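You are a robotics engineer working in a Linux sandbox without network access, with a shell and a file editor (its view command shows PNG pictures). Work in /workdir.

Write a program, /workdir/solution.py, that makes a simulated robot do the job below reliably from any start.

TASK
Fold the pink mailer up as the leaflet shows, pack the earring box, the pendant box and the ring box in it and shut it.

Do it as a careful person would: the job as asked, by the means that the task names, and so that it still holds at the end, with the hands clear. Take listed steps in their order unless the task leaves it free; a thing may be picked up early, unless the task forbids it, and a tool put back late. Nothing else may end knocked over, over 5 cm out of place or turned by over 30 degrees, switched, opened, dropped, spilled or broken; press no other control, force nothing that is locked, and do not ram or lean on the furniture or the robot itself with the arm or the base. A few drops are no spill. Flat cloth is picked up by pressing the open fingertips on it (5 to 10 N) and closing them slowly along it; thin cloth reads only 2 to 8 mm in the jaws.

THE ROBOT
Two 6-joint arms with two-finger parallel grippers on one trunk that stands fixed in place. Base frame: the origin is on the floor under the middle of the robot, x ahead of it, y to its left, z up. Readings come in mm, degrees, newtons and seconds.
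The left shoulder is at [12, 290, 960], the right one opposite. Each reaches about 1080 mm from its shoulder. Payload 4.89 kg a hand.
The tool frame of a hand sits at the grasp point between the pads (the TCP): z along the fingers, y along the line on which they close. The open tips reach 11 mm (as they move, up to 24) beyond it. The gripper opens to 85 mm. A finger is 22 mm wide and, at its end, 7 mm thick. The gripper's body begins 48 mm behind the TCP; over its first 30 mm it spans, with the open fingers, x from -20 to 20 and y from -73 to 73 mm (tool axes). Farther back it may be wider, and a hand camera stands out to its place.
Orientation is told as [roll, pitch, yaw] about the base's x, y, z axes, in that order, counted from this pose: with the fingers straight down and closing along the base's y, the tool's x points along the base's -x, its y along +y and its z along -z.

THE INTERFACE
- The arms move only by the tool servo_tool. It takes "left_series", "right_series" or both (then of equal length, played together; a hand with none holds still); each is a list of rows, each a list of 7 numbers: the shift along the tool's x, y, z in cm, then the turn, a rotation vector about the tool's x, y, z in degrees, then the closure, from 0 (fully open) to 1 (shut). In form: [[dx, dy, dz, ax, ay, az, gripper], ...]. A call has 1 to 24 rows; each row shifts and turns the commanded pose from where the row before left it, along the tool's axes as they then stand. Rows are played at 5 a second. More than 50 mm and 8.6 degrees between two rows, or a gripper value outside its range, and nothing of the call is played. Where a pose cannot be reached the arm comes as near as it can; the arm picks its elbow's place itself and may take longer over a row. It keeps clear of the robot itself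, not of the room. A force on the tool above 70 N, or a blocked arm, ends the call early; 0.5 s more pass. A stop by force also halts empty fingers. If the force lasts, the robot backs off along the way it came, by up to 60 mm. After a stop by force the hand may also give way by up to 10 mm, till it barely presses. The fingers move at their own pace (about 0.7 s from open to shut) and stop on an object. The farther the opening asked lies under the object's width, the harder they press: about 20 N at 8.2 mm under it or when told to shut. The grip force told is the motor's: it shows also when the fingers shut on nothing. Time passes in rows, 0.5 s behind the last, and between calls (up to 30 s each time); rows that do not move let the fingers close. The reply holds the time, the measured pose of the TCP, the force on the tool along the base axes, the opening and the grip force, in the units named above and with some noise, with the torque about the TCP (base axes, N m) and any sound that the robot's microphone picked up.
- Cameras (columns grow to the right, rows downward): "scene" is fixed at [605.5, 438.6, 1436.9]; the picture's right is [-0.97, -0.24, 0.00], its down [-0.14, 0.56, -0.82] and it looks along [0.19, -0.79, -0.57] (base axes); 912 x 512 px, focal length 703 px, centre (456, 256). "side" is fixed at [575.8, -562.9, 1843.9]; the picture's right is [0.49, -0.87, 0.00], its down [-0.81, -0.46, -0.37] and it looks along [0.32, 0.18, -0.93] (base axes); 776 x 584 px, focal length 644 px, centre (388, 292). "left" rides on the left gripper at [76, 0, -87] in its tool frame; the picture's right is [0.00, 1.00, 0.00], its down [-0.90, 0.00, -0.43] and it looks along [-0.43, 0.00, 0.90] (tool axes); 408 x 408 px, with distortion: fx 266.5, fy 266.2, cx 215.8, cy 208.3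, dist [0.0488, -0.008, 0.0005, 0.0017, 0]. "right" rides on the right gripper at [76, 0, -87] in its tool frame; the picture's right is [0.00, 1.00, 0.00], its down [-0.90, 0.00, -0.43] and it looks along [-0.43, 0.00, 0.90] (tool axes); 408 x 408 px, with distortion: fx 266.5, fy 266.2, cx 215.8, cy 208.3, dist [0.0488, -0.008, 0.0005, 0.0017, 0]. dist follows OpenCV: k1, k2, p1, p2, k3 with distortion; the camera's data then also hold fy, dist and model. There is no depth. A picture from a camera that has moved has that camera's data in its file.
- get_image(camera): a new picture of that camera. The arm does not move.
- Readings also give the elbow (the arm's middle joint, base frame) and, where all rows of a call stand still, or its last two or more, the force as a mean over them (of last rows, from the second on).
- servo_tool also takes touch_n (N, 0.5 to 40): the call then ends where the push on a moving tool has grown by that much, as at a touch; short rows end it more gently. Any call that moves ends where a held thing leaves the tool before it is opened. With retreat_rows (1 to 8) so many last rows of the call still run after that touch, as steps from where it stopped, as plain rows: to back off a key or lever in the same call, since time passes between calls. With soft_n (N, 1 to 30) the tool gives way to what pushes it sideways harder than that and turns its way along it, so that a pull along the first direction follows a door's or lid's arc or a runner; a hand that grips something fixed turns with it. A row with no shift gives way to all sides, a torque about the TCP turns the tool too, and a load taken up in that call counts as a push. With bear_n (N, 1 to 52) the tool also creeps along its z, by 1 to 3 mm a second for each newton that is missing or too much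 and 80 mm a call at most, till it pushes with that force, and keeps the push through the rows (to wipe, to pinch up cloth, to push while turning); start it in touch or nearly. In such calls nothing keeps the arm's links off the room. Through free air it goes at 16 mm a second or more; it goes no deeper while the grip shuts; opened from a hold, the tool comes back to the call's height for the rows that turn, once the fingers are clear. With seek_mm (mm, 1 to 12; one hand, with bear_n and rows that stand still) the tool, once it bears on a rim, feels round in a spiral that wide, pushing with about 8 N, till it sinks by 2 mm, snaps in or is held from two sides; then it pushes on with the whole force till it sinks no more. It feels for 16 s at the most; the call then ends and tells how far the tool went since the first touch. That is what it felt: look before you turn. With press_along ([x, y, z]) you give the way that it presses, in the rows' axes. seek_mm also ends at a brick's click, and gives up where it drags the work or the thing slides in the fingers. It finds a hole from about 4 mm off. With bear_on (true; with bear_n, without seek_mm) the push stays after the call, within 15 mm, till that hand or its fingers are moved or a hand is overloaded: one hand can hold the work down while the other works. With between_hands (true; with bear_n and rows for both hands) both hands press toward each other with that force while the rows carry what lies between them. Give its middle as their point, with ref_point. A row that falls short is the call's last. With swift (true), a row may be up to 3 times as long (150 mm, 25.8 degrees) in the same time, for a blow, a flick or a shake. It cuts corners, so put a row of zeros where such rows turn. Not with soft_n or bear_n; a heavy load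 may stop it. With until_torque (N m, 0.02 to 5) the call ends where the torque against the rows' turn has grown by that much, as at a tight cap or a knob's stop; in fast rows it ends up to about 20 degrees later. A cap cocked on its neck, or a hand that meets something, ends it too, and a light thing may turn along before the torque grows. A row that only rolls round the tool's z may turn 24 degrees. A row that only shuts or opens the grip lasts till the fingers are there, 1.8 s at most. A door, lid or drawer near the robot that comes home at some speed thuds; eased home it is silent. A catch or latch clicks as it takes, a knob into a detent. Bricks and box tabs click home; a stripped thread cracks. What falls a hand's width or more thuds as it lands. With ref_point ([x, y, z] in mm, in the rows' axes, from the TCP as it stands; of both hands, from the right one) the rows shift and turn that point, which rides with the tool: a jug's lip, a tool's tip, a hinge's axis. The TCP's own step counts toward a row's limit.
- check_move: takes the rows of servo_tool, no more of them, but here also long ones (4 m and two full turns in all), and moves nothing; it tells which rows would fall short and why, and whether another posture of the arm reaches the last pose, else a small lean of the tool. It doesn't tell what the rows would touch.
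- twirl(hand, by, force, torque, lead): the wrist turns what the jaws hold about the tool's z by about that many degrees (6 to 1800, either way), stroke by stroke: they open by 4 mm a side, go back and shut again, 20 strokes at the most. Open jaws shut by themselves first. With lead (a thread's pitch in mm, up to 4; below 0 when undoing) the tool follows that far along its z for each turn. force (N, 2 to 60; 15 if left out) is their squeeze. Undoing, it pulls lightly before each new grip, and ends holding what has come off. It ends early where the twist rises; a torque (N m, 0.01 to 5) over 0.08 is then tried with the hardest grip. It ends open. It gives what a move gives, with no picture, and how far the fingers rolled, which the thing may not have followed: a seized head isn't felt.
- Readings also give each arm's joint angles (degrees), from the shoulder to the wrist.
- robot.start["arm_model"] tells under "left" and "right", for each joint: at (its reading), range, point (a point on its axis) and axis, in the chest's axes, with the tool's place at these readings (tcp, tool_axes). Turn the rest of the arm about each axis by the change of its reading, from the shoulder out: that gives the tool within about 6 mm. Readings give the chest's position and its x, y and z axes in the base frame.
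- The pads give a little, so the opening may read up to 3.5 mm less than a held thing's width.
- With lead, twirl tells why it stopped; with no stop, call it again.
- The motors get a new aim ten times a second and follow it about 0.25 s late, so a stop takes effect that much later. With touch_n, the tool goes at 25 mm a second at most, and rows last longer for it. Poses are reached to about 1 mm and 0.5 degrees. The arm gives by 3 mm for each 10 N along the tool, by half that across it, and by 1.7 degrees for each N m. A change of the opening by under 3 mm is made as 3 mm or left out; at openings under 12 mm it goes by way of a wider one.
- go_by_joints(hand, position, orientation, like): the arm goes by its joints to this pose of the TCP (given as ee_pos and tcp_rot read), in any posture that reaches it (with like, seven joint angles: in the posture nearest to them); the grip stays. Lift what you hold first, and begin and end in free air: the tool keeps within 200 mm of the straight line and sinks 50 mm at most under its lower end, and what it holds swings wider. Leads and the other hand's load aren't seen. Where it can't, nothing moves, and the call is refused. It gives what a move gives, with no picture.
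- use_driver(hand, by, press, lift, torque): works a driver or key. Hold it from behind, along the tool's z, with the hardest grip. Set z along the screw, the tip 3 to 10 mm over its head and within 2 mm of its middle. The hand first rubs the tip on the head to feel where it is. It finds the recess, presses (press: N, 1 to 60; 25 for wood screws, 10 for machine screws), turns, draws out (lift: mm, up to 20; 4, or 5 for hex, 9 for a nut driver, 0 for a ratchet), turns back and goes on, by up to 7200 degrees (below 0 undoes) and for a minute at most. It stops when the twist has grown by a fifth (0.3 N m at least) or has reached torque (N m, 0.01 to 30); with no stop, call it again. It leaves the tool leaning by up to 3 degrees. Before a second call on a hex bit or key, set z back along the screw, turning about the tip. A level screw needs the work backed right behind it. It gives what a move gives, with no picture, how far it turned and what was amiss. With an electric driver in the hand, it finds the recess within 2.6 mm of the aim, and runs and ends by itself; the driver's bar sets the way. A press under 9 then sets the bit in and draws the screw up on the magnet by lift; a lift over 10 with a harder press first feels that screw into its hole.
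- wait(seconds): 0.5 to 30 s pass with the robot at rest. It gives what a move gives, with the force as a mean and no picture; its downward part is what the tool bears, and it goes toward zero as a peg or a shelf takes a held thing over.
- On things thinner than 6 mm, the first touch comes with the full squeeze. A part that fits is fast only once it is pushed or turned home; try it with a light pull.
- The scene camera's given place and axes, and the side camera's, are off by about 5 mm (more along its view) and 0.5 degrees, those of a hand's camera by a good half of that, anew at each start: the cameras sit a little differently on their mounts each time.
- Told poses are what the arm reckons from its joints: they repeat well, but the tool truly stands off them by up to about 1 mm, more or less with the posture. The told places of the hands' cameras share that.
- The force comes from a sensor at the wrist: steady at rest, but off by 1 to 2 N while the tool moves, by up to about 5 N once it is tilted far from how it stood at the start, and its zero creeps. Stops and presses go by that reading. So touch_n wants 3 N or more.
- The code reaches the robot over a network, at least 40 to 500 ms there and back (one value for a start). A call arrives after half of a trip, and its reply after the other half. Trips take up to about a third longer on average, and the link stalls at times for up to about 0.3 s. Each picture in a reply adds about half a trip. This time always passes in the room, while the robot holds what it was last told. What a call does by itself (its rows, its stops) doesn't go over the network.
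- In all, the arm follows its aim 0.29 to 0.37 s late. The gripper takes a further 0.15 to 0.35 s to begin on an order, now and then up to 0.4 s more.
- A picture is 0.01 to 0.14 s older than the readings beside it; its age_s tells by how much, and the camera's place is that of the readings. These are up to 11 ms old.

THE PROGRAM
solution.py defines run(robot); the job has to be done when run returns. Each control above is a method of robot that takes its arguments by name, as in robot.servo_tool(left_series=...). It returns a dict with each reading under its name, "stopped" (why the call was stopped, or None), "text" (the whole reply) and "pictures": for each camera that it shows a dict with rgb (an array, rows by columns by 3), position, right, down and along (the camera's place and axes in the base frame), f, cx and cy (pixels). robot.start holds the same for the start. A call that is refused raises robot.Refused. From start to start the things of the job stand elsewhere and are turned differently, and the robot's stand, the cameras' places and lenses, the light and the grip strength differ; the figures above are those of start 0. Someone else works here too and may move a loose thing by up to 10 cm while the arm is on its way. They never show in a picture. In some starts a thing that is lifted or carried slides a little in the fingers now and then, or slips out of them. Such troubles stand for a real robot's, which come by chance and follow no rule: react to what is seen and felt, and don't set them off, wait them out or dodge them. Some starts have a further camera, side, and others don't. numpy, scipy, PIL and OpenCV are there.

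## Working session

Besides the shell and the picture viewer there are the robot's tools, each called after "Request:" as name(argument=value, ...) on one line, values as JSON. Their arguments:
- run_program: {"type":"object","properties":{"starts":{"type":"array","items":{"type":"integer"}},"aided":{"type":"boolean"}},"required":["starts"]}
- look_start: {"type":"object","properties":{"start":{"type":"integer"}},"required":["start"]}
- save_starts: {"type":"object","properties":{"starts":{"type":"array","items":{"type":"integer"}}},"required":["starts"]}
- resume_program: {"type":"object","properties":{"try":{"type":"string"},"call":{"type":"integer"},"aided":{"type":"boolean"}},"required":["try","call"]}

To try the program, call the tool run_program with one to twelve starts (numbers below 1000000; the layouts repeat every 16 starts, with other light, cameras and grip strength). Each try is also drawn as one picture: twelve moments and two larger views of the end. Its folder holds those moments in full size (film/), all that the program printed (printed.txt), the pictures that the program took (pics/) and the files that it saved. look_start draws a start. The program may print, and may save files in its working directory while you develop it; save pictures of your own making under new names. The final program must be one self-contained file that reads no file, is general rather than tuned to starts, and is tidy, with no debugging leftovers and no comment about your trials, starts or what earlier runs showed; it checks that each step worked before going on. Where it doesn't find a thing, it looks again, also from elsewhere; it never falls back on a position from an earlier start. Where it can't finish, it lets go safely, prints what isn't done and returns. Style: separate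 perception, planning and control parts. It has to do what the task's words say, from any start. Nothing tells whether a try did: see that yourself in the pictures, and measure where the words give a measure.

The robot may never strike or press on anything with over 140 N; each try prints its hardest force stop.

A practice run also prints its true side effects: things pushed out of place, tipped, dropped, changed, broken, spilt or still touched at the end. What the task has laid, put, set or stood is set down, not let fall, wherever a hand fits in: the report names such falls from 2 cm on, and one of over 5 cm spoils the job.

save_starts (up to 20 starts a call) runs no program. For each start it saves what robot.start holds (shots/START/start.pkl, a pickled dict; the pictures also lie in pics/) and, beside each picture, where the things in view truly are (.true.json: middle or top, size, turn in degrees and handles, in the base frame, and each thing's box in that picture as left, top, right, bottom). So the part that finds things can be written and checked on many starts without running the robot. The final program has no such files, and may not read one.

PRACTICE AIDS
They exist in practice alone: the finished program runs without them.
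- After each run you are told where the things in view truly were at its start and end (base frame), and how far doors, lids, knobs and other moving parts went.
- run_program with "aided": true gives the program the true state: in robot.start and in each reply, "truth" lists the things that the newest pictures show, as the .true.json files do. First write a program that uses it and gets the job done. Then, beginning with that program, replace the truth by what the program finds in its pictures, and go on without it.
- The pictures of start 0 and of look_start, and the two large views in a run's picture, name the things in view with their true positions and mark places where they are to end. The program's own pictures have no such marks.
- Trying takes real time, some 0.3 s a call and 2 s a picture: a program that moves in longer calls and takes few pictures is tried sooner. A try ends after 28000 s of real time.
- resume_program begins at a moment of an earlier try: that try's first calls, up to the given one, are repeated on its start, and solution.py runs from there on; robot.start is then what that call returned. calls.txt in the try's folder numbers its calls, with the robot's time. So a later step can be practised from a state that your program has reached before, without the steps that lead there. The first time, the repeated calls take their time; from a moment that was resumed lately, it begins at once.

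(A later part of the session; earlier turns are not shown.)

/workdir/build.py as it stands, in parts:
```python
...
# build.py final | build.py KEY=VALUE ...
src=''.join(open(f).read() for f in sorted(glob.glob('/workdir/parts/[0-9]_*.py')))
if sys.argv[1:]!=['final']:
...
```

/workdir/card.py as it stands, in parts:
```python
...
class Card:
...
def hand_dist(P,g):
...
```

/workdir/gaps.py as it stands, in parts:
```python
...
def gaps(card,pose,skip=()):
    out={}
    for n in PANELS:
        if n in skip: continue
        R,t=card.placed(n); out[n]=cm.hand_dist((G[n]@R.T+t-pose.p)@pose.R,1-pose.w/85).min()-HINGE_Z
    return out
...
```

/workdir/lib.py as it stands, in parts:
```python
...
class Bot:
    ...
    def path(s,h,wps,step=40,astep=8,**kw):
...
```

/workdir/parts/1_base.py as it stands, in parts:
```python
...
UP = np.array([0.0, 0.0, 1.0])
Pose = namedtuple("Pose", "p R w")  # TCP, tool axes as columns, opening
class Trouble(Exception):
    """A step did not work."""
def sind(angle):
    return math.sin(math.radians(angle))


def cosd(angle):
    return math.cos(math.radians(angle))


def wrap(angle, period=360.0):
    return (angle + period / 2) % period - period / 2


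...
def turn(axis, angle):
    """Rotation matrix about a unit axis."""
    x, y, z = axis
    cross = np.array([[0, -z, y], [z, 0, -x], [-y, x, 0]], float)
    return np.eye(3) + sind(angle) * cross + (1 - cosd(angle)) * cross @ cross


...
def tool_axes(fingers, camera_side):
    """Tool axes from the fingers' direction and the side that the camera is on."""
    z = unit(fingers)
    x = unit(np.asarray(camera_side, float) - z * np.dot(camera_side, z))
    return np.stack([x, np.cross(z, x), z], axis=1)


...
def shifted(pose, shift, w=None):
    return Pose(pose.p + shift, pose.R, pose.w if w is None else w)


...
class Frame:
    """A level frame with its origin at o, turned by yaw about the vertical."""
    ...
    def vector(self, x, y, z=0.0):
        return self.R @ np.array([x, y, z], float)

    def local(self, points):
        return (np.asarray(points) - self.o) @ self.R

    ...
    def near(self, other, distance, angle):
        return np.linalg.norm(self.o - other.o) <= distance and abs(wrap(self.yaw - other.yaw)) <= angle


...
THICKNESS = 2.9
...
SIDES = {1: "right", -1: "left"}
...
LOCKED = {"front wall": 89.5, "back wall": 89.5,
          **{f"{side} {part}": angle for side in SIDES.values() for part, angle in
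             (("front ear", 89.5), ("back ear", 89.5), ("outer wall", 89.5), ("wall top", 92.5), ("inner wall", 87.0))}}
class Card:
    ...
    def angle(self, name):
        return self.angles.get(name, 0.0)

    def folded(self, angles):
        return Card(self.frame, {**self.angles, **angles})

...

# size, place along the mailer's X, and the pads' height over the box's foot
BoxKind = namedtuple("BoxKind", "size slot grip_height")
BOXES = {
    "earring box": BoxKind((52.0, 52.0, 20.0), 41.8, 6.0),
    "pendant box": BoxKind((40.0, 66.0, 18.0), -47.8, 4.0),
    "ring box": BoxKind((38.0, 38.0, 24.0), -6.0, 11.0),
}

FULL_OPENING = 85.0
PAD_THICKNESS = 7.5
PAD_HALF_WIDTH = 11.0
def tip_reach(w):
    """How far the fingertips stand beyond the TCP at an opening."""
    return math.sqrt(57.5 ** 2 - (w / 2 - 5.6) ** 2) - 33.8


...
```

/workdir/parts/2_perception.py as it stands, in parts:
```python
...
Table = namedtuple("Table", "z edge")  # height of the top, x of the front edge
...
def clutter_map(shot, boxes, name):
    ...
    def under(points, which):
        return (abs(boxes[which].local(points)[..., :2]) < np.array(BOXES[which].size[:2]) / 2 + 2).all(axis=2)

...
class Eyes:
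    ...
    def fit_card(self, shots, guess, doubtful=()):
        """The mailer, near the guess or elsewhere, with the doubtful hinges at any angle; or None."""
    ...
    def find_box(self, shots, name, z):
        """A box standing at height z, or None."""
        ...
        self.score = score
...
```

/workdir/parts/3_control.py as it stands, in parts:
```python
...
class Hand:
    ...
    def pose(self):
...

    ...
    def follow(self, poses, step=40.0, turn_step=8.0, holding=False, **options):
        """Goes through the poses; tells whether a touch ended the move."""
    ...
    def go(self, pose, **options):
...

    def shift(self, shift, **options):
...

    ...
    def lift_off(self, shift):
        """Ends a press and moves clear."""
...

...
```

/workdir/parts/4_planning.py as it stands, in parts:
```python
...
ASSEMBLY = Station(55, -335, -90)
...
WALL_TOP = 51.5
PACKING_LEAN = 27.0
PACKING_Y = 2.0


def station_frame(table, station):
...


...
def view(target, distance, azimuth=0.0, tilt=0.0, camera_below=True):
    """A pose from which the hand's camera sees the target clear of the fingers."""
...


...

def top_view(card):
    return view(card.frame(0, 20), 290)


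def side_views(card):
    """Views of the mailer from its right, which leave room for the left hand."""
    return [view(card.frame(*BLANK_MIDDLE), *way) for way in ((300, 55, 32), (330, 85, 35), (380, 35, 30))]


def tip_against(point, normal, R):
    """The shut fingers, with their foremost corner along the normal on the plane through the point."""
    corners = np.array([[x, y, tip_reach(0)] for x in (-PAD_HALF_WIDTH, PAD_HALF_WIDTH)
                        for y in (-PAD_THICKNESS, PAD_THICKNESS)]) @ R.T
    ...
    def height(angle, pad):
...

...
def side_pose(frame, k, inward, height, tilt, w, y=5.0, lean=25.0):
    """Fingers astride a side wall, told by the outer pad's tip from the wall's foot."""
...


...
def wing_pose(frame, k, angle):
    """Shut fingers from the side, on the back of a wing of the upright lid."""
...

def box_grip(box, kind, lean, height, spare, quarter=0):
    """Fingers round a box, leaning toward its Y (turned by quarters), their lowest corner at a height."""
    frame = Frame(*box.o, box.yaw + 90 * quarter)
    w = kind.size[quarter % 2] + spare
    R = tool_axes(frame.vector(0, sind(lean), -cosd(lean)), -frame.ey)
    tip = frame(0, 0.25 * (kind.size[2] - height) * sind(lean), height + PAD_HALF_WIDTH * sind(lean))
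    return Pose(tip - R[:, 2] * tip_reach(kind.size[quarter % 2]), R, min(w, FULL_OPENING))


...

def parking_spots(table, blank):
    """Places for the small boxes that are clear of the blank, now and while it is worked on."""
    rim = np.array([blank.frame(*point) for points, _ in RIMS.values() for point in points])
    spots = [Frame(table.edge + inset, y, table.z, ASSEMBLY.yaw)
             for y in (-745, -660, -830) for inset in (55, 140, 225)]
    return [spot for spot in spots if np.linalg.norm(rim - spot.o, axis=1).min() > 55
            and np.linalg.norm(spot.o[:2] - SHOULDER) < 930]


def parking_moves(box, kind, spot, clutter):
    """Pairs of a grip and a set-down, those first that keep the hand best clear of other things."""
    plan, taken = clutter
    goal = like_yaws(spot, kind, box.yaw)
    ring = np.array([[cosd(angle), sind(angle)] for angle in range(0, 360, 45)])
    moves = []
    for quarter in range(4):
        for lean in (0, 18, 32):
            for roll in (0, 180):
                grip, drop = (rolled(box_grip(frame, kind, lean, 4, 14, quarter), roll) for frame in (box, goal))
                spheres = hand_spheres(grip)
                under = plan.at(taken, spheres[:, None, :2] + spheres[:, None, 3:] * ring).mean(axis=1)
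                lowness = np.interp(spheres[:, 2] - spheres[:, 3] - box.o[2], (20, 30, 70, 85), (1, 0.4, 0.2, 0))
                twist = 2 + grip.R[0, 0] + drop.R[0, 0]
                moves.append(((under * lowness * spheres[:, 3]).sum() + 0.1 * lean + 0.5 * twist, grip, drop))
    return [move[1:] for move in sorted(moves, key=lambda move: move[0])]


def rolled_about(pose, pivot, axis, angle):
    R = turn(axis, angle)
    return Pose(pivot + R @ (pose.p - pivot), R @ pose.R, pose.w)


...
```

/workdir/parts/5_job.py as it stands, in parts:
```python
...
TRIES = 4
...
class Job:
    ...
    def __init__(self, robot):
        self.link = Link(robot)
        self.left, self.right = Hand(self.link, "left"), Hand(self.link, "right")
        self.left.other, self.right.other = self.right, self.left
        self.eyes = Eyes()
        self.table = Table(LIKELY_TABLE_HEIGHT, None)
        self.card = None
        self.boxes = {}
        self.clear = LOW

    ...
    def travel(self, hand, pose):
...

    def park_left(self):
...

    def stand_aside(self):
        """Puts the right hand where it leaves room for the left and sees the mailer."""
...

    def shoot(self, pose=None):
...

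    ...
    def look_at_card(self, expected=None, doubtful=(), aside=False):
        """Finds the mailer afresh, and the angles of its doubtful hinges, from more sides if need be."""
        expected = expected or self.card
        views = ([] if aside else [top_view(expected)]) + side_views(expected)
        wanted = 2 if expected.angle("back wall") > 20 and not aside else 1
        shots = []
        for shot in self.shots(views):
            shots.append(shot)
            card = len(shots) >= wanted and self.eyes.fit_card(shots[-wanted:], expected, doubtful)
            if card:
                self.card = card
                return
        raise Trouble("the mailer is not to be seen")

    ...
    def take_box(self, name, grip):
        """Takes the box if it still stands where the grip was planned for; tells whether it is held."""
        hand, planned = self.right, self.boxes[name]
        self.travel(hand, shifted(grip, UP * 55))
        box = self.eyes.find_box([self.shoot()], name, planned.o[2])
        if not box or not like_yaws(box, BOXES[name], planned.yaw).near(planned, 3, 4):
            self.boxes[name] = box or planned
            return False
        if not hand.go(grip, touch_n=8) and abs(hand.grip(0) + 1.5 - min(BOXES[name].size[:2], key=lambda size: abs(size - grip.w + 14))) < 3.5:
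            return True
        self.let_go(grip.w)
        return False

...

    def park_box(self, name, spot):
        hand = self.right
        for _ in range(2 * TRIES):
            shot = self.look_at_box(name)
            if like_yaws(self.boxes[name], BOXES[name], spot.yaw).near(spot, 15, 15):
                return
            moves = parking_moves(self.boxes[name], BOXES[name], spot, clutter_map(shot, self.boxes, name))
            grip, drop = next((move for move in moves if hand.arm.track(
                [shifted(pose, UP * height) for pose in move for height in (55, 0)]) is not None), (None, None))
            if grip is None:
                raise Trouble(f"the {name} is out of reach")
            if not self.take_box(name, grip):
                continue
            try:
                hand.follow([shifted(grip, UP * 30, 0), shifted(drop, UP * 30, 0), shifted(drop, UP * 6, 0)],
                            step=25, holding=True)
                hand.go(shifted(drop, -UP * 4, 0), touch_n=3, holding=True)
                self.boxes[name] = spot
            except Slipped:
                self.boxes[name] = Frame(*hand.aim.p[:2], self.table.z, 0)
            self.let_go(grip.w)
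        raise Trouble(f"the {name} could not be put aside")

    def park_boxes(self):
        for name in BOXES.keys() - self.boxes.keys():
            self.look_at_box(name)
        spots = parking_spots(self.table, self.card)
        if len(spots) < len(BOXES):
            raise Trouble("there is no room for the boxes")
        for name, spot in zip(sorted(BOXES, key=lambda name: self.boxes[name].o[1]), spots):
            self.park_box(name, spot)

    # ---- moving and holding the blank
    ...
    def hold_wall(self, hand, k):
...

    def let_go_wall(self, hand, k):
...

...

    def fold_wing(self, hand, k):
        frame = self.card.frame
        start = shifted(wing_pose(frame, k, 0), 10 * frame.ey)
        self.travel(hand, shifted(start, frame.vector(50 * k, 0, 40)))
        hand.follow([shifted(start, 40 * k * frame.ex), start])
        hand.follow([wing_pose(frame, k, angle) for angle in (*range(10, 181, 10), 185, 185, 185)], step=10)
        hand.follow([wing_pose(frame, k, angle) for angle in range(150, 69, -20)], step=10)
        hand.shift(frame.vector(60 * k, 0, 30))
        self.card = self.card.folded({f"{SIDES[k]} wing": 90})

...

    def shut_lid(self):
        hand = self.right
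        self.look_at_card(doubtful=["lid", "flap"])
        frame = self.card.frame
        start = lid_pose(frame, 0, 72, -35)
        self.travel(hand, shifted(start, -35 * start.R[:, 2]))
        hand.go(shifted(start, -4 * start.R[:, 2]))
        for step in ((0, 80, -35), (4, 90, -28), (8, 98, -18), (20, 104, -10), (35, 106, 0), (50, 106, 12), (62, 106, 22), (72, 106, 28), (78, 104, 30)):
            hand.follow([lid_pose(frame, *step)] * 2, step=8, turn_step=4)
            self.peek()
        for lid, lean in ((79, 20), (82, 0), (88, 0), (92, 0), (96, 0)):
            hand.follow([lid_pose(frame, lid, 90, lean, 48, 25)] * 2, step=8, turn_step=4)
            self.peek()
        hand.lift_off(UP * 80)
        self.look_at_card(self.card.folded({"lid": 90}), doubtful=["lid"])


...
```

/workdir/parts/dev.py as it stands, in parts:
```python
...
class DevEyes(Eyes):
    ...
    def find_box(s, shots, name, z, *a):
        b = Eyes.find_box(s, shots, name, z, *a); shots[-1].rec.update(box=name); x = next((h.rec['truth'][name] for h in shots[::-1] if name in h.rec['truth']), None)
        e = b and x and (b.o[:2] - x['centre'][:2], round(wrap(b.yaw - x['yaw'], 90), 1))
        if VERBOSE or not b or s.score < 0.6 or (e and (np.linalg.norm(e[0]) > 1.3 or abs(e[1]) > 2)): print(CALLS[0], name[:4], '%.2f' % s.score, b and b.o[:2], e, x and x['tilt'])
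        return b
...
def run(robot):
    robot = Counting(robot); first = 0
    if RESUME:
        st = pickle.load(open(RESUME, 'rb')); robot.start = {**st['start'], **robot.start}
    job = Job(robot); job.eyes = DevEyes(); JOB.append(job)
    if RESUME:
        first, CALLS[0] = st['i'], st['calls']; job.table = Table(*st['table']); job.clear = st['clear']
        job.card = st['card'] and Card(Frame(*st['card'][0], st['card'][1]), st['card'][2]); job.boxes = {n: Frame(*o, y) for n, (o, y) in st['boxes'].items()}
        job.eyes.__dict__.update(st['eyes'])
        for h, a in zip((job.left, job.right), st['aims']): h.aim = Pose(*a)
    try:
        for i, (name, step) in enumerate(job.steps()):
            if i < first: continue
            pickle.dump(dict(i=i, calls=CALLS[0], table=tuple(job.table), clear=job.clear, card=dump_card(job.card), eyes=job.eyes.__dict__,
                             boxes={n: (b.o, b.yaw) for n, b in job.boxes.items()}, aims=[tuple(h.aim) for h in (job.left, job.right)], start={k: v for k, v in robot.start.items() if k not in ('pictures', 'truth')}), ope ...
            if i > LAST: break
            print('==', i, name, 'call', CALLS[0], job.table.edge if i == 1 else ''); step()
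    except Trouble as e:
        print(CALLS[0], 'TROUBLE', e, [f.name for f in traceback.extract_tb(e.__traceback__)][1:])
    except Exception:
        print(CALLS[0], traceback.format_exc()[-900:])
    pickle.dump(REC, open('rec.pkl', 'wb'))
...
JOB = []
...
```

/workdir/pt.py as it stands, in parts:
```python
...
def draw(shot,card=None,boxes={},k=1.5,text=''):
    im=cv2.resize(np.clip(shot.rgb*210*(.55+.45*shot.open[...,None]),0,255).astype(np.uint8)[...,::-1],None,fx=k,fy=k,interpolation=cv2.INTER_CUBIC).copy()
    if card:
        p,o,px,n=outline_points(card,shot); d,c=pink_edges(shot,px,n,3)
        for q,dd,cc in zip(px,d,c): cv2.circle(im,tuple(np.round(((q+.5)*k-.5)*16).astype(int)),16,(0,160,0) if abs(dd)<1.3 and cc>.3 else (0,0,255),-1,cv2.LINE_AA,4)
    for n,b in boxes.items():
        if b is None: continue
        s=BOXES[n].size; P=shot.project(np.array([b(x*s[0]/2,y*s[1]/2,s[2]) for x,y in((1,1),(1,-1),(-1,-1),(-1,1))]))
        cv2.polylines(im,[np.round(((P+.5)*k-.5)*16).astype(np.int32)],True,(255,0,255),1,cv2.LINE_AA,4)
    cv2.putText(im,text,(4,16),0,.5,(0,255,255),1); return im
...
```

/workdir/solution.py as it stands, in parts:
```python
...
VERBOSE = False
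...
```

View /workdir/pics/a.png

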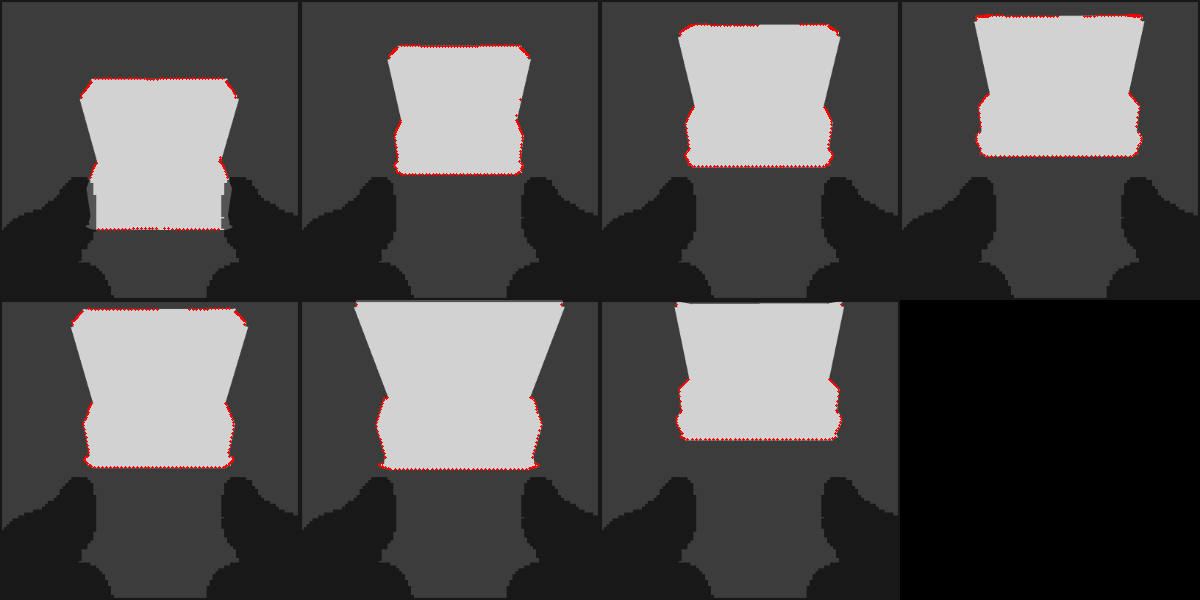

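```bash
cd /workdir; python3 - <<'E'
import re
def sub(f,a,b):
    s=open(f).read(); assert s.count(a)==1,(f,a,s.count(a)); open(f,'w').write(s.replace(a,b))
def between(f,a,b,new):
    s=open(f).read(); i=s.index(a); j=s.index(b,i) if b else len(s); open(f,'w').write(s[:i]+new+s[j:])
open('ed.py','w').write('''def sub(f,a,b):
    f='/workdir/parts/'+f; s=open(f).read(); assert s.count(a)==1,(f,a,s.count(a)); open(f,'w').write(s.replace(a,b))
def between(f,a,b,new):
    f='/workdir/parts/'+f; s=open(f).read(); assert s.count(a)==1,(f,a,s.count(a)); i=s.index(a); j=s.index(b,i+1) if b else len(s); open(f,'w').write(s[:i]+new+s[j:])
B,P,C,L,J,D='1_base.py','2_perception.py','3_control.py','4_planning.py','5_job.py','dev.py'
''')
E
python3 - <<'E'
import sys; sys.path.insert(0,'/workdir')
from ed import *
between(B,'# size, place along','FULL_OPENING =','''BOXES = {"earring box": (52.0, 52.0, 20.0), "pendant box": (40.0, 66.0, 18.0), "ring box": (38.0, 38.0, 24.0)}

''')
s=open('/workdir/parts/'+P).read().replace('BOXES[name].size','BOXES[name]').replace('BOXES[which].size','BOXES[which]'); open('/workdir/parts/'+P,'w').write(s)
sub(L,'''PACKING_LEAN = 27.0
PACKING_Y = 2.0
''','''# The boxes go into a row along the mailer's X.  The hand does not fit next to the side walls, so a box is set
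# down at `entry`, gripped at `grip_height` and turned by `roll`, and is then nudged to its `slot`.  The last one
# is let go just above the floor, as there is no room for the fingers between its neighbours.
Packing = namedtuple("Packing", "name grip_height entry roll slot")
PACKING = (Packing("earring box", 6, 14, 0, 41.5), Packing("pendant box", 4, -31, 10, -47.5),
           Packing("ring box", 11, None, 0, None))
LAST_DROP = 10.5
PACKING_LEAN = 27.0
PACKING_Y = 0.0
GRIP_SPARE = 14.0
''')
sub(L,'''def top_view(card):
    return view(card.frame(0, 20), 290)
''','''def top_view(card):
    return view(card.frame(0, 20), 290)


def front_view(card):
    """A view of the open mailer's front wall, wings and flap."""
    return view(card.frame(0, 45, 55), 175, 0, 16)


def inside_view(card):
    return view(card.frame(0, 0, 20), 170, 0, 15)
''')
between(L,'def box_grip(','def parking_spots','''def box_grip(box, size, lean, height, quarter=0):
    """Open fingers round a box, leaning toward its Y (turned by quarters), their lowest corner at a height."""
    frame, width = Frame(*box.o, box.yaw + 90 * quarter), size[quarter % 2]
    R = tool_axes(frame.vector(0, sind(lean), -cosd(lean)), -frame.ey)
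    tip = frame(0, 0.25 * (size[2] - height) * sind(lean), height + PAD_HALF_WIDTH * sind(lean))
    return Pose(tip - R[:, 2] * tip_reach(width), R, width + GRIP_SPARE)


def like_yaws(box, size, yaw):
    """The box's frame, told with the turn nearest to the yaw among those that look the same."""
    return Frame(*box.o, yaw + wrap(box.yaw - yaw, 90 if size[0] == size[1] else 180))


''')
sub(L,'def parking_moves(box, kind, spot, clutter):','def parking_moves(box, size, spot, clutter):')
sub(L,'like_yaws(spot, kind, box.yaw)','like_yaws(spot, size, box.yaw)')
sub(L,'box_grip(frame, kind, lean, 4, 14, quarter)','box_grip(frame, size, lean, 4, quarter)')
between(L,'def rolled_about(',None,'''def packing_way(frame, packing, x, drop):
    """The way of the shut fingers from beside the mailer to over a box's place, and the pose at that place."""
    size = BOXES[packing.name]

    def holding(*place):
        return box_grip(Frame(*frame(*place), frame.yaw), size, PACKING_LEAN, packing.grip_height)._replace(w=0)

    level, heel = holding(x, PACKING_Y, THICKNESS + drop), frame(x - size[0] / 2, 0, THICKNESS)
    R = turn(frame.ey, -packing.roll)
    goal = Pose(heel + R @ (level.p - heel), R @ level.R, 0.0)
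    way = [holding(170, -20, 32), holding(150, -20, 60), holding(x, -20, 60), holding(x, -6, 58)]
    return way + [shifted(goal, frame.vector(0, -4, 35)), shifted(goal, UP * 26)], goal


def nudge_pose(frame, size, x, y, k):
    """Shut fingers at the upper rim of a box whose middle is at (x, y), on the side away from k."""
    R = tool_axes(frame.vector(0, sind(PACKING_LEAN), -cosd(PACKING_LEAN)), -frame.ey)
    corner = frame(x - k * (size[0] / 2 + PAD_THICKNESS), y - 2, THICKNESS + size[2] - 4.5)
    return Pose(corner - R @ [PAD_HALF_WIDTH, 0, tip_reach(0)], R, 0.0)


''')
sub(J,'''        self.boxes = {}
''','''        self.boxes, self.spots = {}, {}
''')
sub(J,'''        views = ([] if aside else [top_view(expected)]) + side_views(expected)
''','''        first = front_view if expected.angle("back wall") > 80 else top_view
        views = ([] if aside else [first(expected)]) + side_views(expected)
''')
sub(J,'''        if not hand.go(grip, touch_n=8) and abs(hand.grip(0) + 1.5 - min(BOXES[name].size[:2], key=lambda size: abs(size - grip.w + 14))) < 3.5:
''','''        if not hand.go(grip, touch_n=8) and -5 < hand.grip(0) - (grip.w - GRIP_SPARE) < 2:
''')
sub(J,'''    def park_box(self, name, spot):
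        hand = self.right
''','''    def park_box(self, name):
        """Puts a box on its spot, unless it stands there."""
        hand, spot = self.right, self.spots[name]
''')
sub(J,'''        for name, spot in zip(sorted(BOXES, key=lambda name: self.boxes[name].o[1]), spots):
            self.park_box(name, spot)
''','''        self.spots = dict(zip(sorted(BOXES, key=lambda name: self.boxes[name].o[1]), spots))
        for name in self.spots:
            self.park_box(name)
''')
between(J,'    def fold_wing(self','    def shut_lid','''    def fold_wing(self, k, overfold):
        """Over-folds a wing with the hand on its side, while the other hand holds the opposite wall."""
        hand, frame = self.right if k > 0 else self.left, self.card.frame
        start = shifted(wing_pose(frame, k, 0), 10 * frame.ey)
        self.travel(hand, shifted(start, frame.vector(50 * k, 0, 40)))
        hand.follow([shifted(start, 40 * k * frame.ex), start])
        hand.follow([wing_pose(frame, k, angle) for angle in (*range(10, 181, 10), *[overfold] * 4)], step=10)
        hand.follow([wing_pose(frame, k, angle) for angle in range(150, 69, -20)], step=10)
        hand.shift(frame.vector(60 * k, 0, 30))
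        self.card = self.card.folded({f"{SIDES[k]} wing": 90})

    def fold_wings(self):
        self.card = self.card.folded(LOCKED)
        self.fold_wing(1, 195)
        self.stand_aside()
        self.let_go_wall(self.left, -1)
        self.look_at_card(aside=True)
        self.travel(self.right, shifted(side_pose(self.card.frame, 1, -10, 25, 0, 26, y=-8), self.card.frame.vector(0, -25, 70)))
        self.hold_wall(self.right, 1)
        self.fold_wing(-1, 195)
        self.park_left()
        self.let_go_wall(self.right, 1)
        self.look_at_card(doubtful=["left wing", "right wing", "lid"])

    # ---- packing and shutting

    def look_inside(self, names):
        """Where the named boxes stand in the mailer, in its frame; those that don't are left out."""
        shot = self.shoot(inside_view(self.card))
        card = self.eyes.fit_card([shot], self.card)
        if card is None or not card.frame.near(self.card.frame, 10, 5):
            self.look_at_card()
            shot = self.shoot(inside_view(self.card))
        self.card = card or self.card
        found = {name: self.eyes.find_box([shot], name, self.table.z + THICKNESS) for name in names}
        places = {name: self.card.frame.local(box.o) for name, box in found.items() if box}
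        return {name: (x, y) for name, (x, y, _) in places.items() if abs(x) < 62 and abs(y) < 32}

    def put_in(self, packing, x):
        """Takes a box from its spot and sets it down in the mailer."""
        hand, name, size = self.right, packing.name, BOXES[packing.name]
        box = like_yaws(self.boxes[name], size, self.card.frame.yaw)
        grip = box_grip(box, size, PACKING_LEAN, packing.grip_height)
        if not self.take_box(name, grip):
            return
        drop = 0.0 if packing.slot else LAST_DROP
        way, goal = packing_way(self.card.frame, packing, x, drop)
        way.insert(0, shifted(grip, UP * 32, 0))
        with suppress(Slipped):
            hand.follow(way + way[-1:], step=20, holding=True)
            hand.go(shifted(goal, -UP * (0 if drop else 2)), touch_n=3, holding=True)
            if hand.aim.p[2] - goal.p[2] > 6:
                hand.follow(way[::-1] + [shifted(grip, UP * 6, 0)], step=20, holding=True)
                hand.go(shifted(grip, -UP * 4, 0), touch_n=3, holding=True)
        hand.follow([hand.aim._replace(w=size[0] + 7)] * 4)
        hand.lift_off(self.card.frame.vector(0, -10, 55))
        hand.shift(self.card.frame.vector(0, -40, 40))

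    def nudge(self, packing, x, y):
        """Pushes a box that stands at (x, y) in the mailer outward to its slot."""
        hand, frame, size, k = self.right, self.card.frame, BOXES[packing.name], np.sign(packing.slot)
        start = shifted(nudge_pose(frame, size, x, y, k), -4 * k * frame.ex)
        hand.travel(shifted(start, frame.vector(0, -20, 60)), 0)
        hand.go(shifted(start, UP * 12))
        if not hand.go(start, touch_n=3):
            hand.follow([nudge_pose(frame, size, packing.slot, y, k)] * 2, step=3)
        hand.follow([shifted(hand.aim, frame.vector(*way)) for way in ((-3 * k, 0, 0), (-3 * k, -10, 50), (0, -50, 90))])

    def pack_boxes(self):
        """Looks inside, and does the next thing that the row of boxes lacks, till it is whole."""
        for _ in range(6 * TRIES):
            inside = self.look_inside(BOXES)
            missing = [packing for packing in PACKING if packing.name not in inside]
            if not missing:
                return
            astray = [packing for packing in PACKING if packing.slot and packing.name in inside
                      and np.sign(packing.slot) * (packing.slot - inside[packing.name][0]) > 1.2]
            if astray:
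                self.nudge(astray[0], *inside[astray[0].name])
                continue
            for packing in missing[::-1]:
                self.park_box(packing.name)
            x = missing[0].entry
            if x is None:
                x = np.mean([x - np.sign(x) * BOXES[name][0] / 2 for name, (x, _) in inside.items()])
            self.put_in(missing[0], x)
        raise Trouble("the boxes could not be set in a row")

''')
sub(D,"job.eyes.__dict__.update(st['eyes'])","job.eyes.__dict__.update(st['eyes']); job.spots = {n: Frame(*o, y) for n, (o, y) in st.get('spots', st['boxes']).items()}")
sub(D,"boxes={n: (b.o, b.yaw) for n, b in job.boxes.items()},","boxes={n: (b.o, b.yaw) for n, b in job.boxes.items()}, spots={n: (b.o, b.yaw) for n, b in job.spots.items()},")
sub(D,"if VERBOSE or not b or s.score < 0.6","if (b or x and JOB[0].card is None) and (VERBOSE or not b or s.score < 0.6"); sub(D,"abs(e[1]) > 2)): print","abs(e[1]) > 2))): print")
E
sed -i 's/BOXES\[n\].size/BOXES[n]/' pt.py; python3 build.py RESUME=053:7 LAST=8
```

```text
053_start0 call 256
1753 lines
```

Request:
resume_program(try="053_start0", call=256, aided=true)

```text
start 0: the program ran to its end; ended at 1584 s after 473 calls; force stops 0; side effects: none; picture: runs/056_start0/film.png
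truly, at the start (base frame, mm): pink mailer middle [824.0, -364.0, 741.0], turned -86.0 degrees; earring box middle [960.0, -184.0, 750.0], turned 140.0 degrees; pink mailer inside top [828.0, -364.0, 743.0], turned -86.0 degrees; pendant box middle [887.0, -96.0, 749.0], turned 177.0 degrees; ring box middle [795.0, -104.0, 752.0], turned 12.0 degrees; polish jar middle [755.0, 15.0, 760.0], turned -90.0 degrees; cleaner bottle middle [755.0, -42.0, 773.0], turned -90.0 degrees; pink mailer front wall middle [751.0, -370.0, 741.0], turned to 0.0 degrees (shut 90.0, open 0.0); pink mailer right front ear middle [760.0, -470.0, 741.0], turned to -0.0 degrees (shut 90.0, open 0.0); pink mailer left front ear middle [744.0, -269.0, 741.0], turned to -0.0 degrees (shut 90.0, open 0.0); wax stick middle [813.0, 15.0, 763.0], turned -90.0 degrees; ear back tin middle [817.0, -42.0, 760.0], turned -90.0 degrees; dusting brush middle [865.0, 15.0, 772.0], turned -90.0 degrees; pink mailer right outer wall middle [832.0, -472.0, 741.0], turned to -0.0 degrees (shut 90.0, open 0.0); pink mailer left outer wall middle [815.0, -257.0, 741.0], turned to -0.0 degrees (shut 90.0, open 0.0); pink mailer right wall top middle [834.0, -499.0, 741.0], turned to -0.0 degrees (shut 90.0, open 0.0)
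truly, at the end (base frame, mm): pink mailer middle [709.0, -335.0, 741.0], turned -91.0 degrees; earring box middle [710.0, -376.0, 753.0], turned 179.0 degrees; pink mailer inside top [713.0, -335.0, 743.0], turned -91.0 degrees; pendant box middle [699.0, -672.0, 749.0], turned 87.0 degrees; ring box middle [787.0, -743.0, 752.0], turned 1.0 degrees; pink mailer right wall top middle [708.0, -415.0, 789.0], turned to 92.6 degrees (shut 90.0, open 0.0); pink mailer right outer wall middle [708.0, -419.0, 766.0], turned to 89.4 degrees (shut 90.0, open 0.0); pink mailer right lid wing middle [742.0, -408.0, 838.0], turned to 87.4 degrees (shut 90.0, open 0.0); pink mailer right inner wall middle [708.0, -411.0, 766.0], turned to 86.5 degrees (shut 90.0, open 0.0); pink mailer right back ear middle [736.0, -415.0, 764.0], turned to 89.4 degrees (shut 90.0, open 0.0); pink mailer front wall middle [660.0, -334.0, 765.0], turned to 89.7 degrees (shut 90.0, open 0.0); pink mailer tuck flap middle [743.0, -336.0, 893.0], turned to 67.2 degrees (shut 90.0, open 0.0); pink mailer lid middle [760.0, -336.0, 837.0], turned to -1.2 degrees (shut 90.0, open 0.0); pink mailer back wall middle [758.0, -336.0, 766.0], turned to 89.5 degrees (shut 90.0, open 0.0); polish jar middle [755.0, 15.0, 760.0], turned -90.0 degrees; cleaner bottle middle [755.0, -42.0, 773.0], turned -90.0 degrees
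truly, parts that move: pink mailer front wall turns from 90 (shut) to 0 (open) degrees: 0 at the start, 0 to 89.7 on the way, 89.7 at the end; pink mailer right front ear turns from 90 (shut) to 0 (open) degrees: -0 at the start, -0 to -0 on the way, -0 at the end; pink mailer left front ear turns from 90 (shut) to 0 (open) degrees: -0 at the start, -0 to 89.9 on the way, 89.4 at the end; pink mailer right outer wall turns from 90 (shut) to 0 (open) degrees: -0 at the start, -0 to 90.4 on the way, 89.4 at the end; pink mailer left outer wall turns from 90 (shut) to 0 (open) degrees: -0 at the start, -0 to 90.5 on the way, 89.4 at the end; pink mailer right wall top turns from 90 (shut) to 0 (open) degrees: -0 at the start, -0 to 94.5 on the way, 92.6 at the end; pink mailer left wall top turns from 90 (shut) to 0 (open) degrees: 93.9 at the start, 92.1 to 93.9 on the way, 93.8 at the end; pink mailer left inner wall turns from 90 (shut) to 0 (open) degrees: 86.7 at the start, 85.3 to 87.1 on the way, 85.3 at the end
2 [ 708.5 -379.2] (array([ 0.5, -2.2]), -0.5) 0
524 ring 0.86 [ 785.8 -744.5] (array([-1.2, -1.5]), 0.0) 0
526 pend 0.75 [ 702.8 -665. ] (array([-1.2, -1. ]), -0.5) 0
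541 card 0.96 [ 708. -336.] -91.0 t0 err [1.8 0.9] 0.5  | earr [41.   0.7 13. ] 0 t0
541 earr 0.82 [ 708.  -378.8] (array([ 0. , -1.8]), -0.5) 0
543 ring 0.86 [ 785.8 -744.5] (array([-1.2, -1.5]), -0.5) 0
560 card 0.96 [ 708. -336.] -91.0 t0 err [1.3 0.6] 0.5  | earr [41.   1.7 13. ] 0 t0
560 earr 0.81 [ 708.5 -378.5] (array([-0.5, -1.5]), 1.0) 0
562 ring 0.85 [ 785.8 -744.2] (array([-1.2, -1.2]), 0.0) 0
579 card 0.97 [ 708. -336.] -91.0 t0 err [1.1 1.3] 0.4  | earr [41.   1.7 13. ] 0 t0
581 ring 0.86 [ 785.8 -744.2] (array([-1.2, -1.2]), -0.5) 0
583 pend 0.76 [ 698.8 -667. ] (array([-1.2, -1. ]), 0.0) 0
585 pend 0.78 [ 699.2 -667.2] (array([-0.8, -1.2]), 0.0) 0
598 card 0.96 [ 708. -336.] -91.0 t0 err [1.3 1.4] 0.4  | earr [41.   1.7 13. ] 0 t0
600 ring 0.85 [ 786.  -744.5] (array([-1. , -1.5]), -0.5) 0
602 pend 0.75 [ 698.  -667.2] (array([-1. , -1.2]), 0.0) 0
604 pend 0.79 [ 698.5 -667.2] (array([-0.5, -1.2]), -0.5) 0
617 card 0.95 [ 708. -336.] -91.0 t0 err [1.  1.4] 0.4  | earr [41.   1.7 13. ] 0 t0
617 earr 0.78 [ 708.8 -378.5] (array([-0.2, -1.5]), 0.0) 0
619 ring 0.85 [ 785.8 -744.5] (array([-1.2, -1.5]), 0.0) 0
621 pend 0.77 [ 698.  -668.2] (array([-1. , -1.2]), 0.0) 0
636 card 0.96 [ 708. -336.] -91.0 t0 err [1.  1.9] 0.4  | earr [41.   1.7 13. ] 0 t0
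638 ring 0.86 [ 785.8 -744.2] (array([-1.2, -1.2]), 0.0) 0
640 pend 0.76 [ 697.8 -669.2] (array([-1.2, -1.2]), 0.0) 0
642 pend 0.78 [ 698.2 -669.2] (array([-0.8, -1.2]), 0.0) 0
655 card 0.93 [ 709. -335.] -91.0 t0 err [1.7 0.7] 0.5  | earr [41.   1.7 13. ] 0 t0
655 earr 0.79 [ 709.2 -377.8] (array([-0.8, -1.8]), 1.0) 0
657 ring 0.86 [ 785.8 -744.2] (array([-1.2, -1.2]), -0.5) 0
659 pend 0.76 [ 698. -670.] (array([-1., -1.]), 0.0) 0
674 card 0.95 [ 709. -335.] -91.0 t0 err [1.7 1.1] 0.6  | earr [41.   1.7 13. ] 0 t0
674 earr 0.91 [ 709.8 -377.8] (array([-0.2, -1.8]), 0.5) 0
676 ring 0.86 [ 786.  -744.5] (array([-1. , -1.5]), -0.5) 0
693 card 0.95 [ 709. -335.] -91.0 t0 err [1.6 0.9] 0.5  | earr [41.   1.7 13. ] 0 t0
693 earr 0.78 [ 709.5 -377.5] (array([-0.5, -1.5]), 0.5) 0
695 ring 0.85 [ 785.5 -744.5] (array([-1.5, -1.5]), -0.5) 0
712 card 0.94 [ 709. -335.] -91.0 t0 err [1.4 1.4] 0.5  | earr [41.   1.7 13. ] 0 t0
714 ring 0.86 [ 786.2 -744.8] (array([-0.8, -1.8]), 0.0) 0
729 TROUBLE the boxes could not be set in a row ['pack_boxes']
```

```bash
cd /workdir; head -42 runs/056_start0/printed.txt | cut -c1-170; echo; sed -n '/^5[0-9][0-9] /,$p' runs/056_start0/calls.txt | sed -n 25,46p | cut -c1-200
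```

```text
== 7 folding the wings call 256 
269 card 0.80 [ 705. -337.] -91.0 t0 err [1.1 0.3] 0.3 
9.5
287 card 0.84 [ 706. -338.] -91.0 t0 err [0.3 0. ] 0.0 lw=89(90) lid=-1(-2) rw=87(87)
== 8 packing the boxes call 287 
289 card 0.92 [ 706. -338.] -91.0 t0 err [0.9 0.9] 0.4 
291 ring 0.87 [ 785.5 -744.5] (array([-1.5, -1.5]), 0.0) 0
293 pend 0.75 [ 700. -660.] (array([-1., -1.]), -0.5) 0
295 earr 0.80 [ 701.2 -745.2] (array([-0.8, -1.2]), 0.0) 0
307 card 0.94 [ 706. -338.] -91.0 t0 err [0.8 1.2] 0.4  | earr [15.   1.3 13. ] 0 t0
314 card 0.95 [ 706. -338.] -91.0 t0 err [1. 1.] 0.4  | earr [41.   1.7 13. ] 0 t0
314 earr 0.80 [ 706.5 -380.2] (array([-0.5, -1.2]), 1.0) 0
316 ring 0.86 [ 785.8 -744.5] (array([-1.2, -1.5]), 0.0) 0
320 pend 0.78 [ 699.8 -660.5] (array([-1.2, -1.5]), -0.5) 0
333 card 0.95 [ 706. -337.] -91.0 t0 err [1.6 1.5] 0.6  | earr [42.   1.7 13. ] 0 t0
335 ring 0.86 [ 785.8 -744.5] (array([-1.2, -1.5]), -0.5) 0
352 card 0.96 [ 706. -337.] -91.0 t0 err [1.5 1.5] 0.4  | earr [41.   1.7 13. ] 0 t0
354 ring 0.86 [ 785.8 -744.2] (array([-1.2, -1.2]), 0.0) 0
358 pend 0.70 [ 747.8 -679.2] (array([-12.2,   3.8]), 1.0) 0
360 card 0.95 [ 706. -337.] -91.0 t0 err [1.4 1.6] 0.4  | earr [41.   1.7 13. ] 0 t0
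360 earr 0.88 [ 707.2 -379.5] (array([ 0.2, -1.5]), 0.5) 0
362 ring 0.83 [ 785.2 -744.5] (array([-1.8, -1.5]), 0.0) 0
374 pend 0.76 [ 699.8 -660.8] (array([-1.2, -0.8]), -0.5) 0
389 card 0.94 [ 707. -337.] -91.0 t0 err [1.3 0.6] 0.4  | earr [41.   0.7 13. ] 0 t0
389 earr 0.80 [ 707.5 -379.2] (array([ 0.5, -1.2]), 1.0) 0
391 ring 0.86 [ 785.8 -744. ] (array([-1.2, -1. ]), -0.5) 0
393 pend 0.75 [ 698.2 -661.2] (array([-0.8, -1.2]), 0.0) 0
408 card 0.95 [ 707. -337.] -91.0 t0 err [1.1 0.9] 0.4  | earr [41.   0.7 13. ] 0 t0
408 earr 0.81 [ 707.5 -379.2] (array([ 0.5, -1.2]), 0.5) 0
410 ring 0.86 [ 785.8 -744.5] (array([-1.2, -1.5]), -0.5) 0
427 card 0.94 [ 707. -337.] -91.0 t0 err [0.8 0.9] 0.4  | earr [41.   1.7 13. ] 0 t0
429 ring 0.86 [ 785.8 -744.2] (array([-1.2, -1.2]), -0.5) 0
446 card 0.96 [ 707. -337.] -91.0 t0 err [0.9 1.2] 0.3  | earr [41.   1.7 13. ] 0 t0
448 ring 0.86 [ 785.8 -744.2] (array([-1.2, -1.2]), 0.0) 0
450 pend 0.75 [ 699.5 -662.8] (array([-1.5, -0.8]), 0.0) 0
465 card 0.93 [ 707. -336.] -91.0 t0 err [1.9 1.4] 0.4  | earr [42.   1.7 13. ] 0 t0
467 ring 0.86 [ 785.5 -744.2] (array([-1.5, -1.2]), 0.0) 0
484 card 0.96 [ 707. -336.] -91.0 t0 err [1.6 1.7] 0.4  | earr [41.   1.7 13. ] 0 t0
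484 earr 0.90 [ 708.5 -378.8] (array([ 0.5, -1.8]), 0.5) 0
486 ring 0.86 [ 786.  -744.2] (array([-1. , -1.2]), 0.0) 0
503 card 0.95 [ 707. -336.] -91.0 t0 err [1.4 1.4] 0.5  | earr [41.   1.7 13. ] 0 t0
505 ring 0.86 [ 785.5 -744.8] (array([-1.5, -1.8]), 0.0) 0

524 1138.2 s get_image
525 1140.9 s servo_tool
526 1141.0 s get_image
527 1144.0 s servo_tool
528 1144.1 s get_image
529 1147.4 s servo_tool
530 1149.5 s servo_tool
531 1155.1 s servo_tool
532 1156.5 s servo_tool
533 1158.1 s servo_tool
534 1163.7 s servo_tool
535 1165.1 s servo_tool
536 1166.4 s servo_tool
537 1168.4 s servo_tool
538 1169.6 s servo_tool
539 1170.8 s servo_tool
540 1174.8 s servo_tool
541 1174.9 s get_image
542 1179.2 s servo_tool
543 1179.3 s get_image
544 1181.9 s servo_tool
545 1182.0 s get_image
```

```bash
cd /workdir; grep -n "True\|False" runs/054*/printed.txt | head; cat > t.py <<'E'
from gaps import *
import pt
c=Card(station_frame(Table(740,646),ASSEMBLY),{**LOCKED,'flap':68,'left wing':90,'right wing':90})
def boxgap(frame,size,pose):
    P=np.array([frame(x,y,size[2]) for x in np.linspace(-size[0]/2,size[0]/2,14) for y in np.linspace(-size[1]/2,size[1]/2,14)])
    return cm.hand_dist((P-pose.p)@pose.R,1-pose.w/85).min()
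for pk in (PACKING[0],PACKING[1],PACKING[1]._replace(entry=-28),PACKING[1]._replace(entry=-26,roll=5),PACKING[1]._replace(entry=-24,roll=0),PACKING[1]._replace(grip_height=8),PACKING[2]._replace(entry=-6)):
  way,goal=packing_way(c.frame,pk,pk.entry,0 if pk.slot else 10.5)
  for w in (0,7):
    g=goal._replace(w=BOXES[pk.name][0]+w); G_=gaps(c,g); s=sorted(G_.items(),key=lambda x:x[1])[:3]
    print(pk.name[:4],pk.entry,pk.roll,pk.grip_height,w,[(k,round(v,1)) for k,v in s],'earr %.1f'%boxgap(Frame(*c.frame(41.5,0,2.9),c.frame.yaw),BOXES['earring box'],g))
E
python3 t.py; sed -n 1,200p card.py | grep -n "def hand_dist" -A32
```

```text
12:True [ 2.  -0.1 -0.1]
15:False
21:True [ 2.2  0.4 10.1]
24:False
31:False [0. 0. 0.]
earr 14 0 6 0 [('right wall top', np.float64(4.2)), ('right inner wall', np.float64(4.2)), ('floor', np.float64(6.1))] earr -4.7
earr 14 0 6 7 [('right wall top', np.float64(1.7)), ('right inner wall', np.float64(1.7)), ('right front ear', np.float64(6.9))] earr -3.7
pend -31 10 4 0 [('left inner wall', np.float64(-12.5)), ('left wall top', np.float64(-12.2)), ('left outer wall', np.float64(-7.9))] earr 14.1
pend -31 10 4 7 [('left wall top', np.float64(-11.9)), ('left inner wall', np.float64(-10.4)), ('left outer wall', np.float64(-10.2))] earr 11.3
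pend -28 10 4 0 [('left inner wall', np.float64(-10.5)), ('left wall top', np.float64(-10.4)), ('left outer wall', np.float64(-6.9))] earr 11.2
pend -28 10 4 7 [('left inner wall', np.float64(-12.0)), ('left wall top', np.float64(-11.9)), ('left outer wall', np.float64(-8.2))] earr 8.4
pend -26 5 4 0 [('left wall top', np.float64(-5.8)), ('left inner wall', np.float64(-5.6)), ('left front ear', np.float64(-1.7))] earr 6.0
pend -26 5 4 7 [('left wall top', np.float64(-7.7)), ('left inner wall', np.float64(-7.4)), ('left outer wall', np.float64(-3.5))] earr 3.3
pend -24 0 4 0 [('left wall top', np.float64(-0.2)), ('left inner wall', np.float64(-0.1)), ('floor', np.float64(4.1))] earr 0.8
pend -24 0 4 7 [('left wall top', np.float64(-2.6)), ('left inner wall', np.float64(-2.2)), ('left front ear', np.float64(2.3))] earr -1.4
pend -31 10 8 0 [('left wall top', np.float64(-11.6)), ('left inner wall', np.float64(-11.6)), ('left outer wall', np.float64(-6.9))] earr 16.1
pend -31 10 8 7 [('left wall top', np.float64(-11.9)), ('left inner wall', np.float64(-10.0)), ('left outer wall', np.float64(-9.4))] earr 13.7
ring -6 0 11 0 [('flap', np.float64(3.8)), ('front wall', np.float64(15.3)), ('floor', np.float64(21.5))] earr 2.2
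ring -6 0 11 7 [('flap', np.float64(3.8)), ('front wall', np.float64(15.3)), ('left wall top', np.float64(22.0))] earr 2.7
44:def hand_dist(P,g):
45-    x=abs(P[:,0]); y=abs(P[:,1]); z=P[:,2]; w=42.7*(1-g); t=tipz(g); Q=np.c_[y,z]; u=t-z
46-    ky=62+0*g; kz=-87+24*g
47-    D=[_both(x-11,abs(y-w-3.75)-3.75,abs(u-19)-19),
48-       _both(x-13.5,w+6-y,(y-w-14-(u-7)*17/44)*.93,7-u,u-57),
49-       _both(x-19.5,_seg(Q,(w+7.5,t-44.5),(13.2,-78))-6),
50-       _both(x-13.5,_seg(Q,(w+25.5,t-51),(ky-5*g,kz))-6),
51-       _both(x-13.5,_seg(Q,(30.6,-84),(ky-5*g,kz))-7),
52-       _both(x-20,y-40,z+66),
53-       _both(np.hypot(x,y)-42,z+80,-300-z),
54-       np.linalg.norm(P-[82,0,-100],axis=1)-24,_seg(P,(-45,0,-100),(-45,0,-122))-20]
55-    return np.min(D,0)
56-def draw(path,scenes,res=1.,size=(420,300)):
57-    "scenes: list of (card,[(p,R,g)..]); top, front and side views in the card's frame"
58-    rows=[]
59-    for card,hands in scenes:
60-        M=card.M; ims=[]
61-        for a,b in((0,1),(0,2),(1,2)):
62-            im=np.full((size[1],size[0],3),255,np.uint8); oy=size[1]*(.6 if b==1 else .85)
63-            f=lambda W:np.c_[size[0]/2+((W-M.o)@M.R)[:,a]/res,oy-((W-M.o)@M.R)[:,b]/res].round().astype(np.int32)
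64-            for (p,R,g),col in zip(hands,((200,160,120),(120,200,160))):
65-                G=np.mgrid[-70:110:2.,-80:80:2.,-150:26:2.].reshape(3,-1).T; G=G[hand_dist(G,g)<0]
66-                for u,v in f(G@R.T+p):
67-                    if 0<=u<size[0]-1 and 0<=v<size[1]-1: im[v:v+2,u:u+2]=col
68-            for n in PANELS: cv2.polylines(im,[f(card.poly(n))],True,(80,0,220),1)
69-            ims.append(im)
70-        rows.append(np.hstack(ims))
71-    cv2.imwrite(path,np.vstack(rows))
```

```bash
cd /workdir; python3 - <<'E'
from ed import *
sub(L,'frame(x - size[0] / 2, 0, THICKNESS)\n    R = turn(frame.ey, -packing.roll)','frame(x + size[0] / 2, 0, THICKNESS)\n    R = turn(frame.ey, packing.roll)')
E
cat > t.py <<'E'
from gaps import *
import pt
c=Card(station_frame(Table(740,646),ASSEMBLY),{**LOCKED,'flap':68,'left wing':90,'right wing':90})
def boxgap(frame,size,pose):
    P=np.array([frame(x,y,size[2]) for x in np.linspace(-size[0]/2,size[0]/2,14) for y in np.linspace(-size[1]/2,size[1]/2,14)])
    return cm.hand_dist((P-pose.p)@pose.R,1-pose.w/85).min()
def ev(pk):
  way,goal=packing_way(c.frame,pk,pk.entry,0 if pk.slot else 10.5); out=[]
  for w in (0,6):
    g=goal._replace(w=BOXES[pk.name][0]+w); G_=gaps(c,g,['floor']); s=sorted(G_.items(),key=lambda x:x[1])[0]
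    out.append('%s %.1f earr %.1f'%(*s,boxgap(Frame(*c.frame(41.5,0,2.9),c.frame.yaw),BOXES['earring box'],g)))
  print(pk,out)
for gh in (4,7):
  for roll,e in((5,-28),(10,-31),(10,-33),(14,-36),(18,-39)): ev(PACKING[1]._replace(entry=e,roll=roll,grip_height=gh))
for e in (8,11): ev(PACKING[0]._replace(entry=e))
E
python3 t.py
```

```text
Packing(name='pendant box', grip_height=4, entry=-28, roll=5, slot=-47.5) ['left wall top 2.9 earr 2.2', 'left wall top 0.6 earr -0.3']
Packing(name='pendant box', grip_height=4, entry=-31, roll=10, slot=-47.5) ['left inner wall 5.5 earr 1.8', 'left inner wall 3.0 earr -0.1']
Packing(name='pendant box', grip_height=4, entry=-33, roll=10, slot=-47.5) ['left inner wall 3.5 earr 3.4', 'left inner wall 1.1 earr 1.0']
Packing(name='pendant box', grip_height=4, entry=-36, roll=14, slot=-47.5) ['left wall top 4.7 earr 3.7', 'left wall top 2.2 earr 1.2']
Packing(name='pendant box', grip_height=4, entry=-39, roll=18, slot=-47.5) ['left inner wall 5.4 earr 3.5', 'left inner wall 3.0 earr 1.2']
Packing(name='pendant box', grip_height=7, entry=-28, roll=5, slot=-47.5) ['left wall top 4.1 earr 3.2', 'left wall top 1.6 earr 0.7']
Packing(name='pendant box', grip_height=7, entry=-31, roll=10, slot=-47.5) ['left inner wall 6.7 earr 3.2', 'left wall top 4.3 earr 0.9']
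Packing(name='pendant box', grip_height=7, entry=-33, roll=10, slot=-47.5) ['left inner wall 4.8 earr 4.7', 'left wall top 2.4 earr 2.4']
Packing(name='pendant box', grip_height=7, entry=-36, roll=14, slot=-47.5) ['left wall top 5.9 earr 4.7', 'left wall top 3.4 earr 2.3']
Packing(name='pendant box', grip_height=7, entry=-39, roll=18, slot=-47.5) ['left wall top 6.7 earr 4.7', 'left wall top 4.2 earr 2.2']
Packing(name='earring box', grip_height=6, entry=8, roll=0, slot=41.5) ['front wall 8.4 earr -3.5', 'right inner wall 7.4 earr -4.4']
Packing(name='earring box', grip_height=6, entry=11, roll=0, slot=41.5) ['right wall top 7.0 earr -4.4', 'right wall top 4.6 earr -4.3']
```

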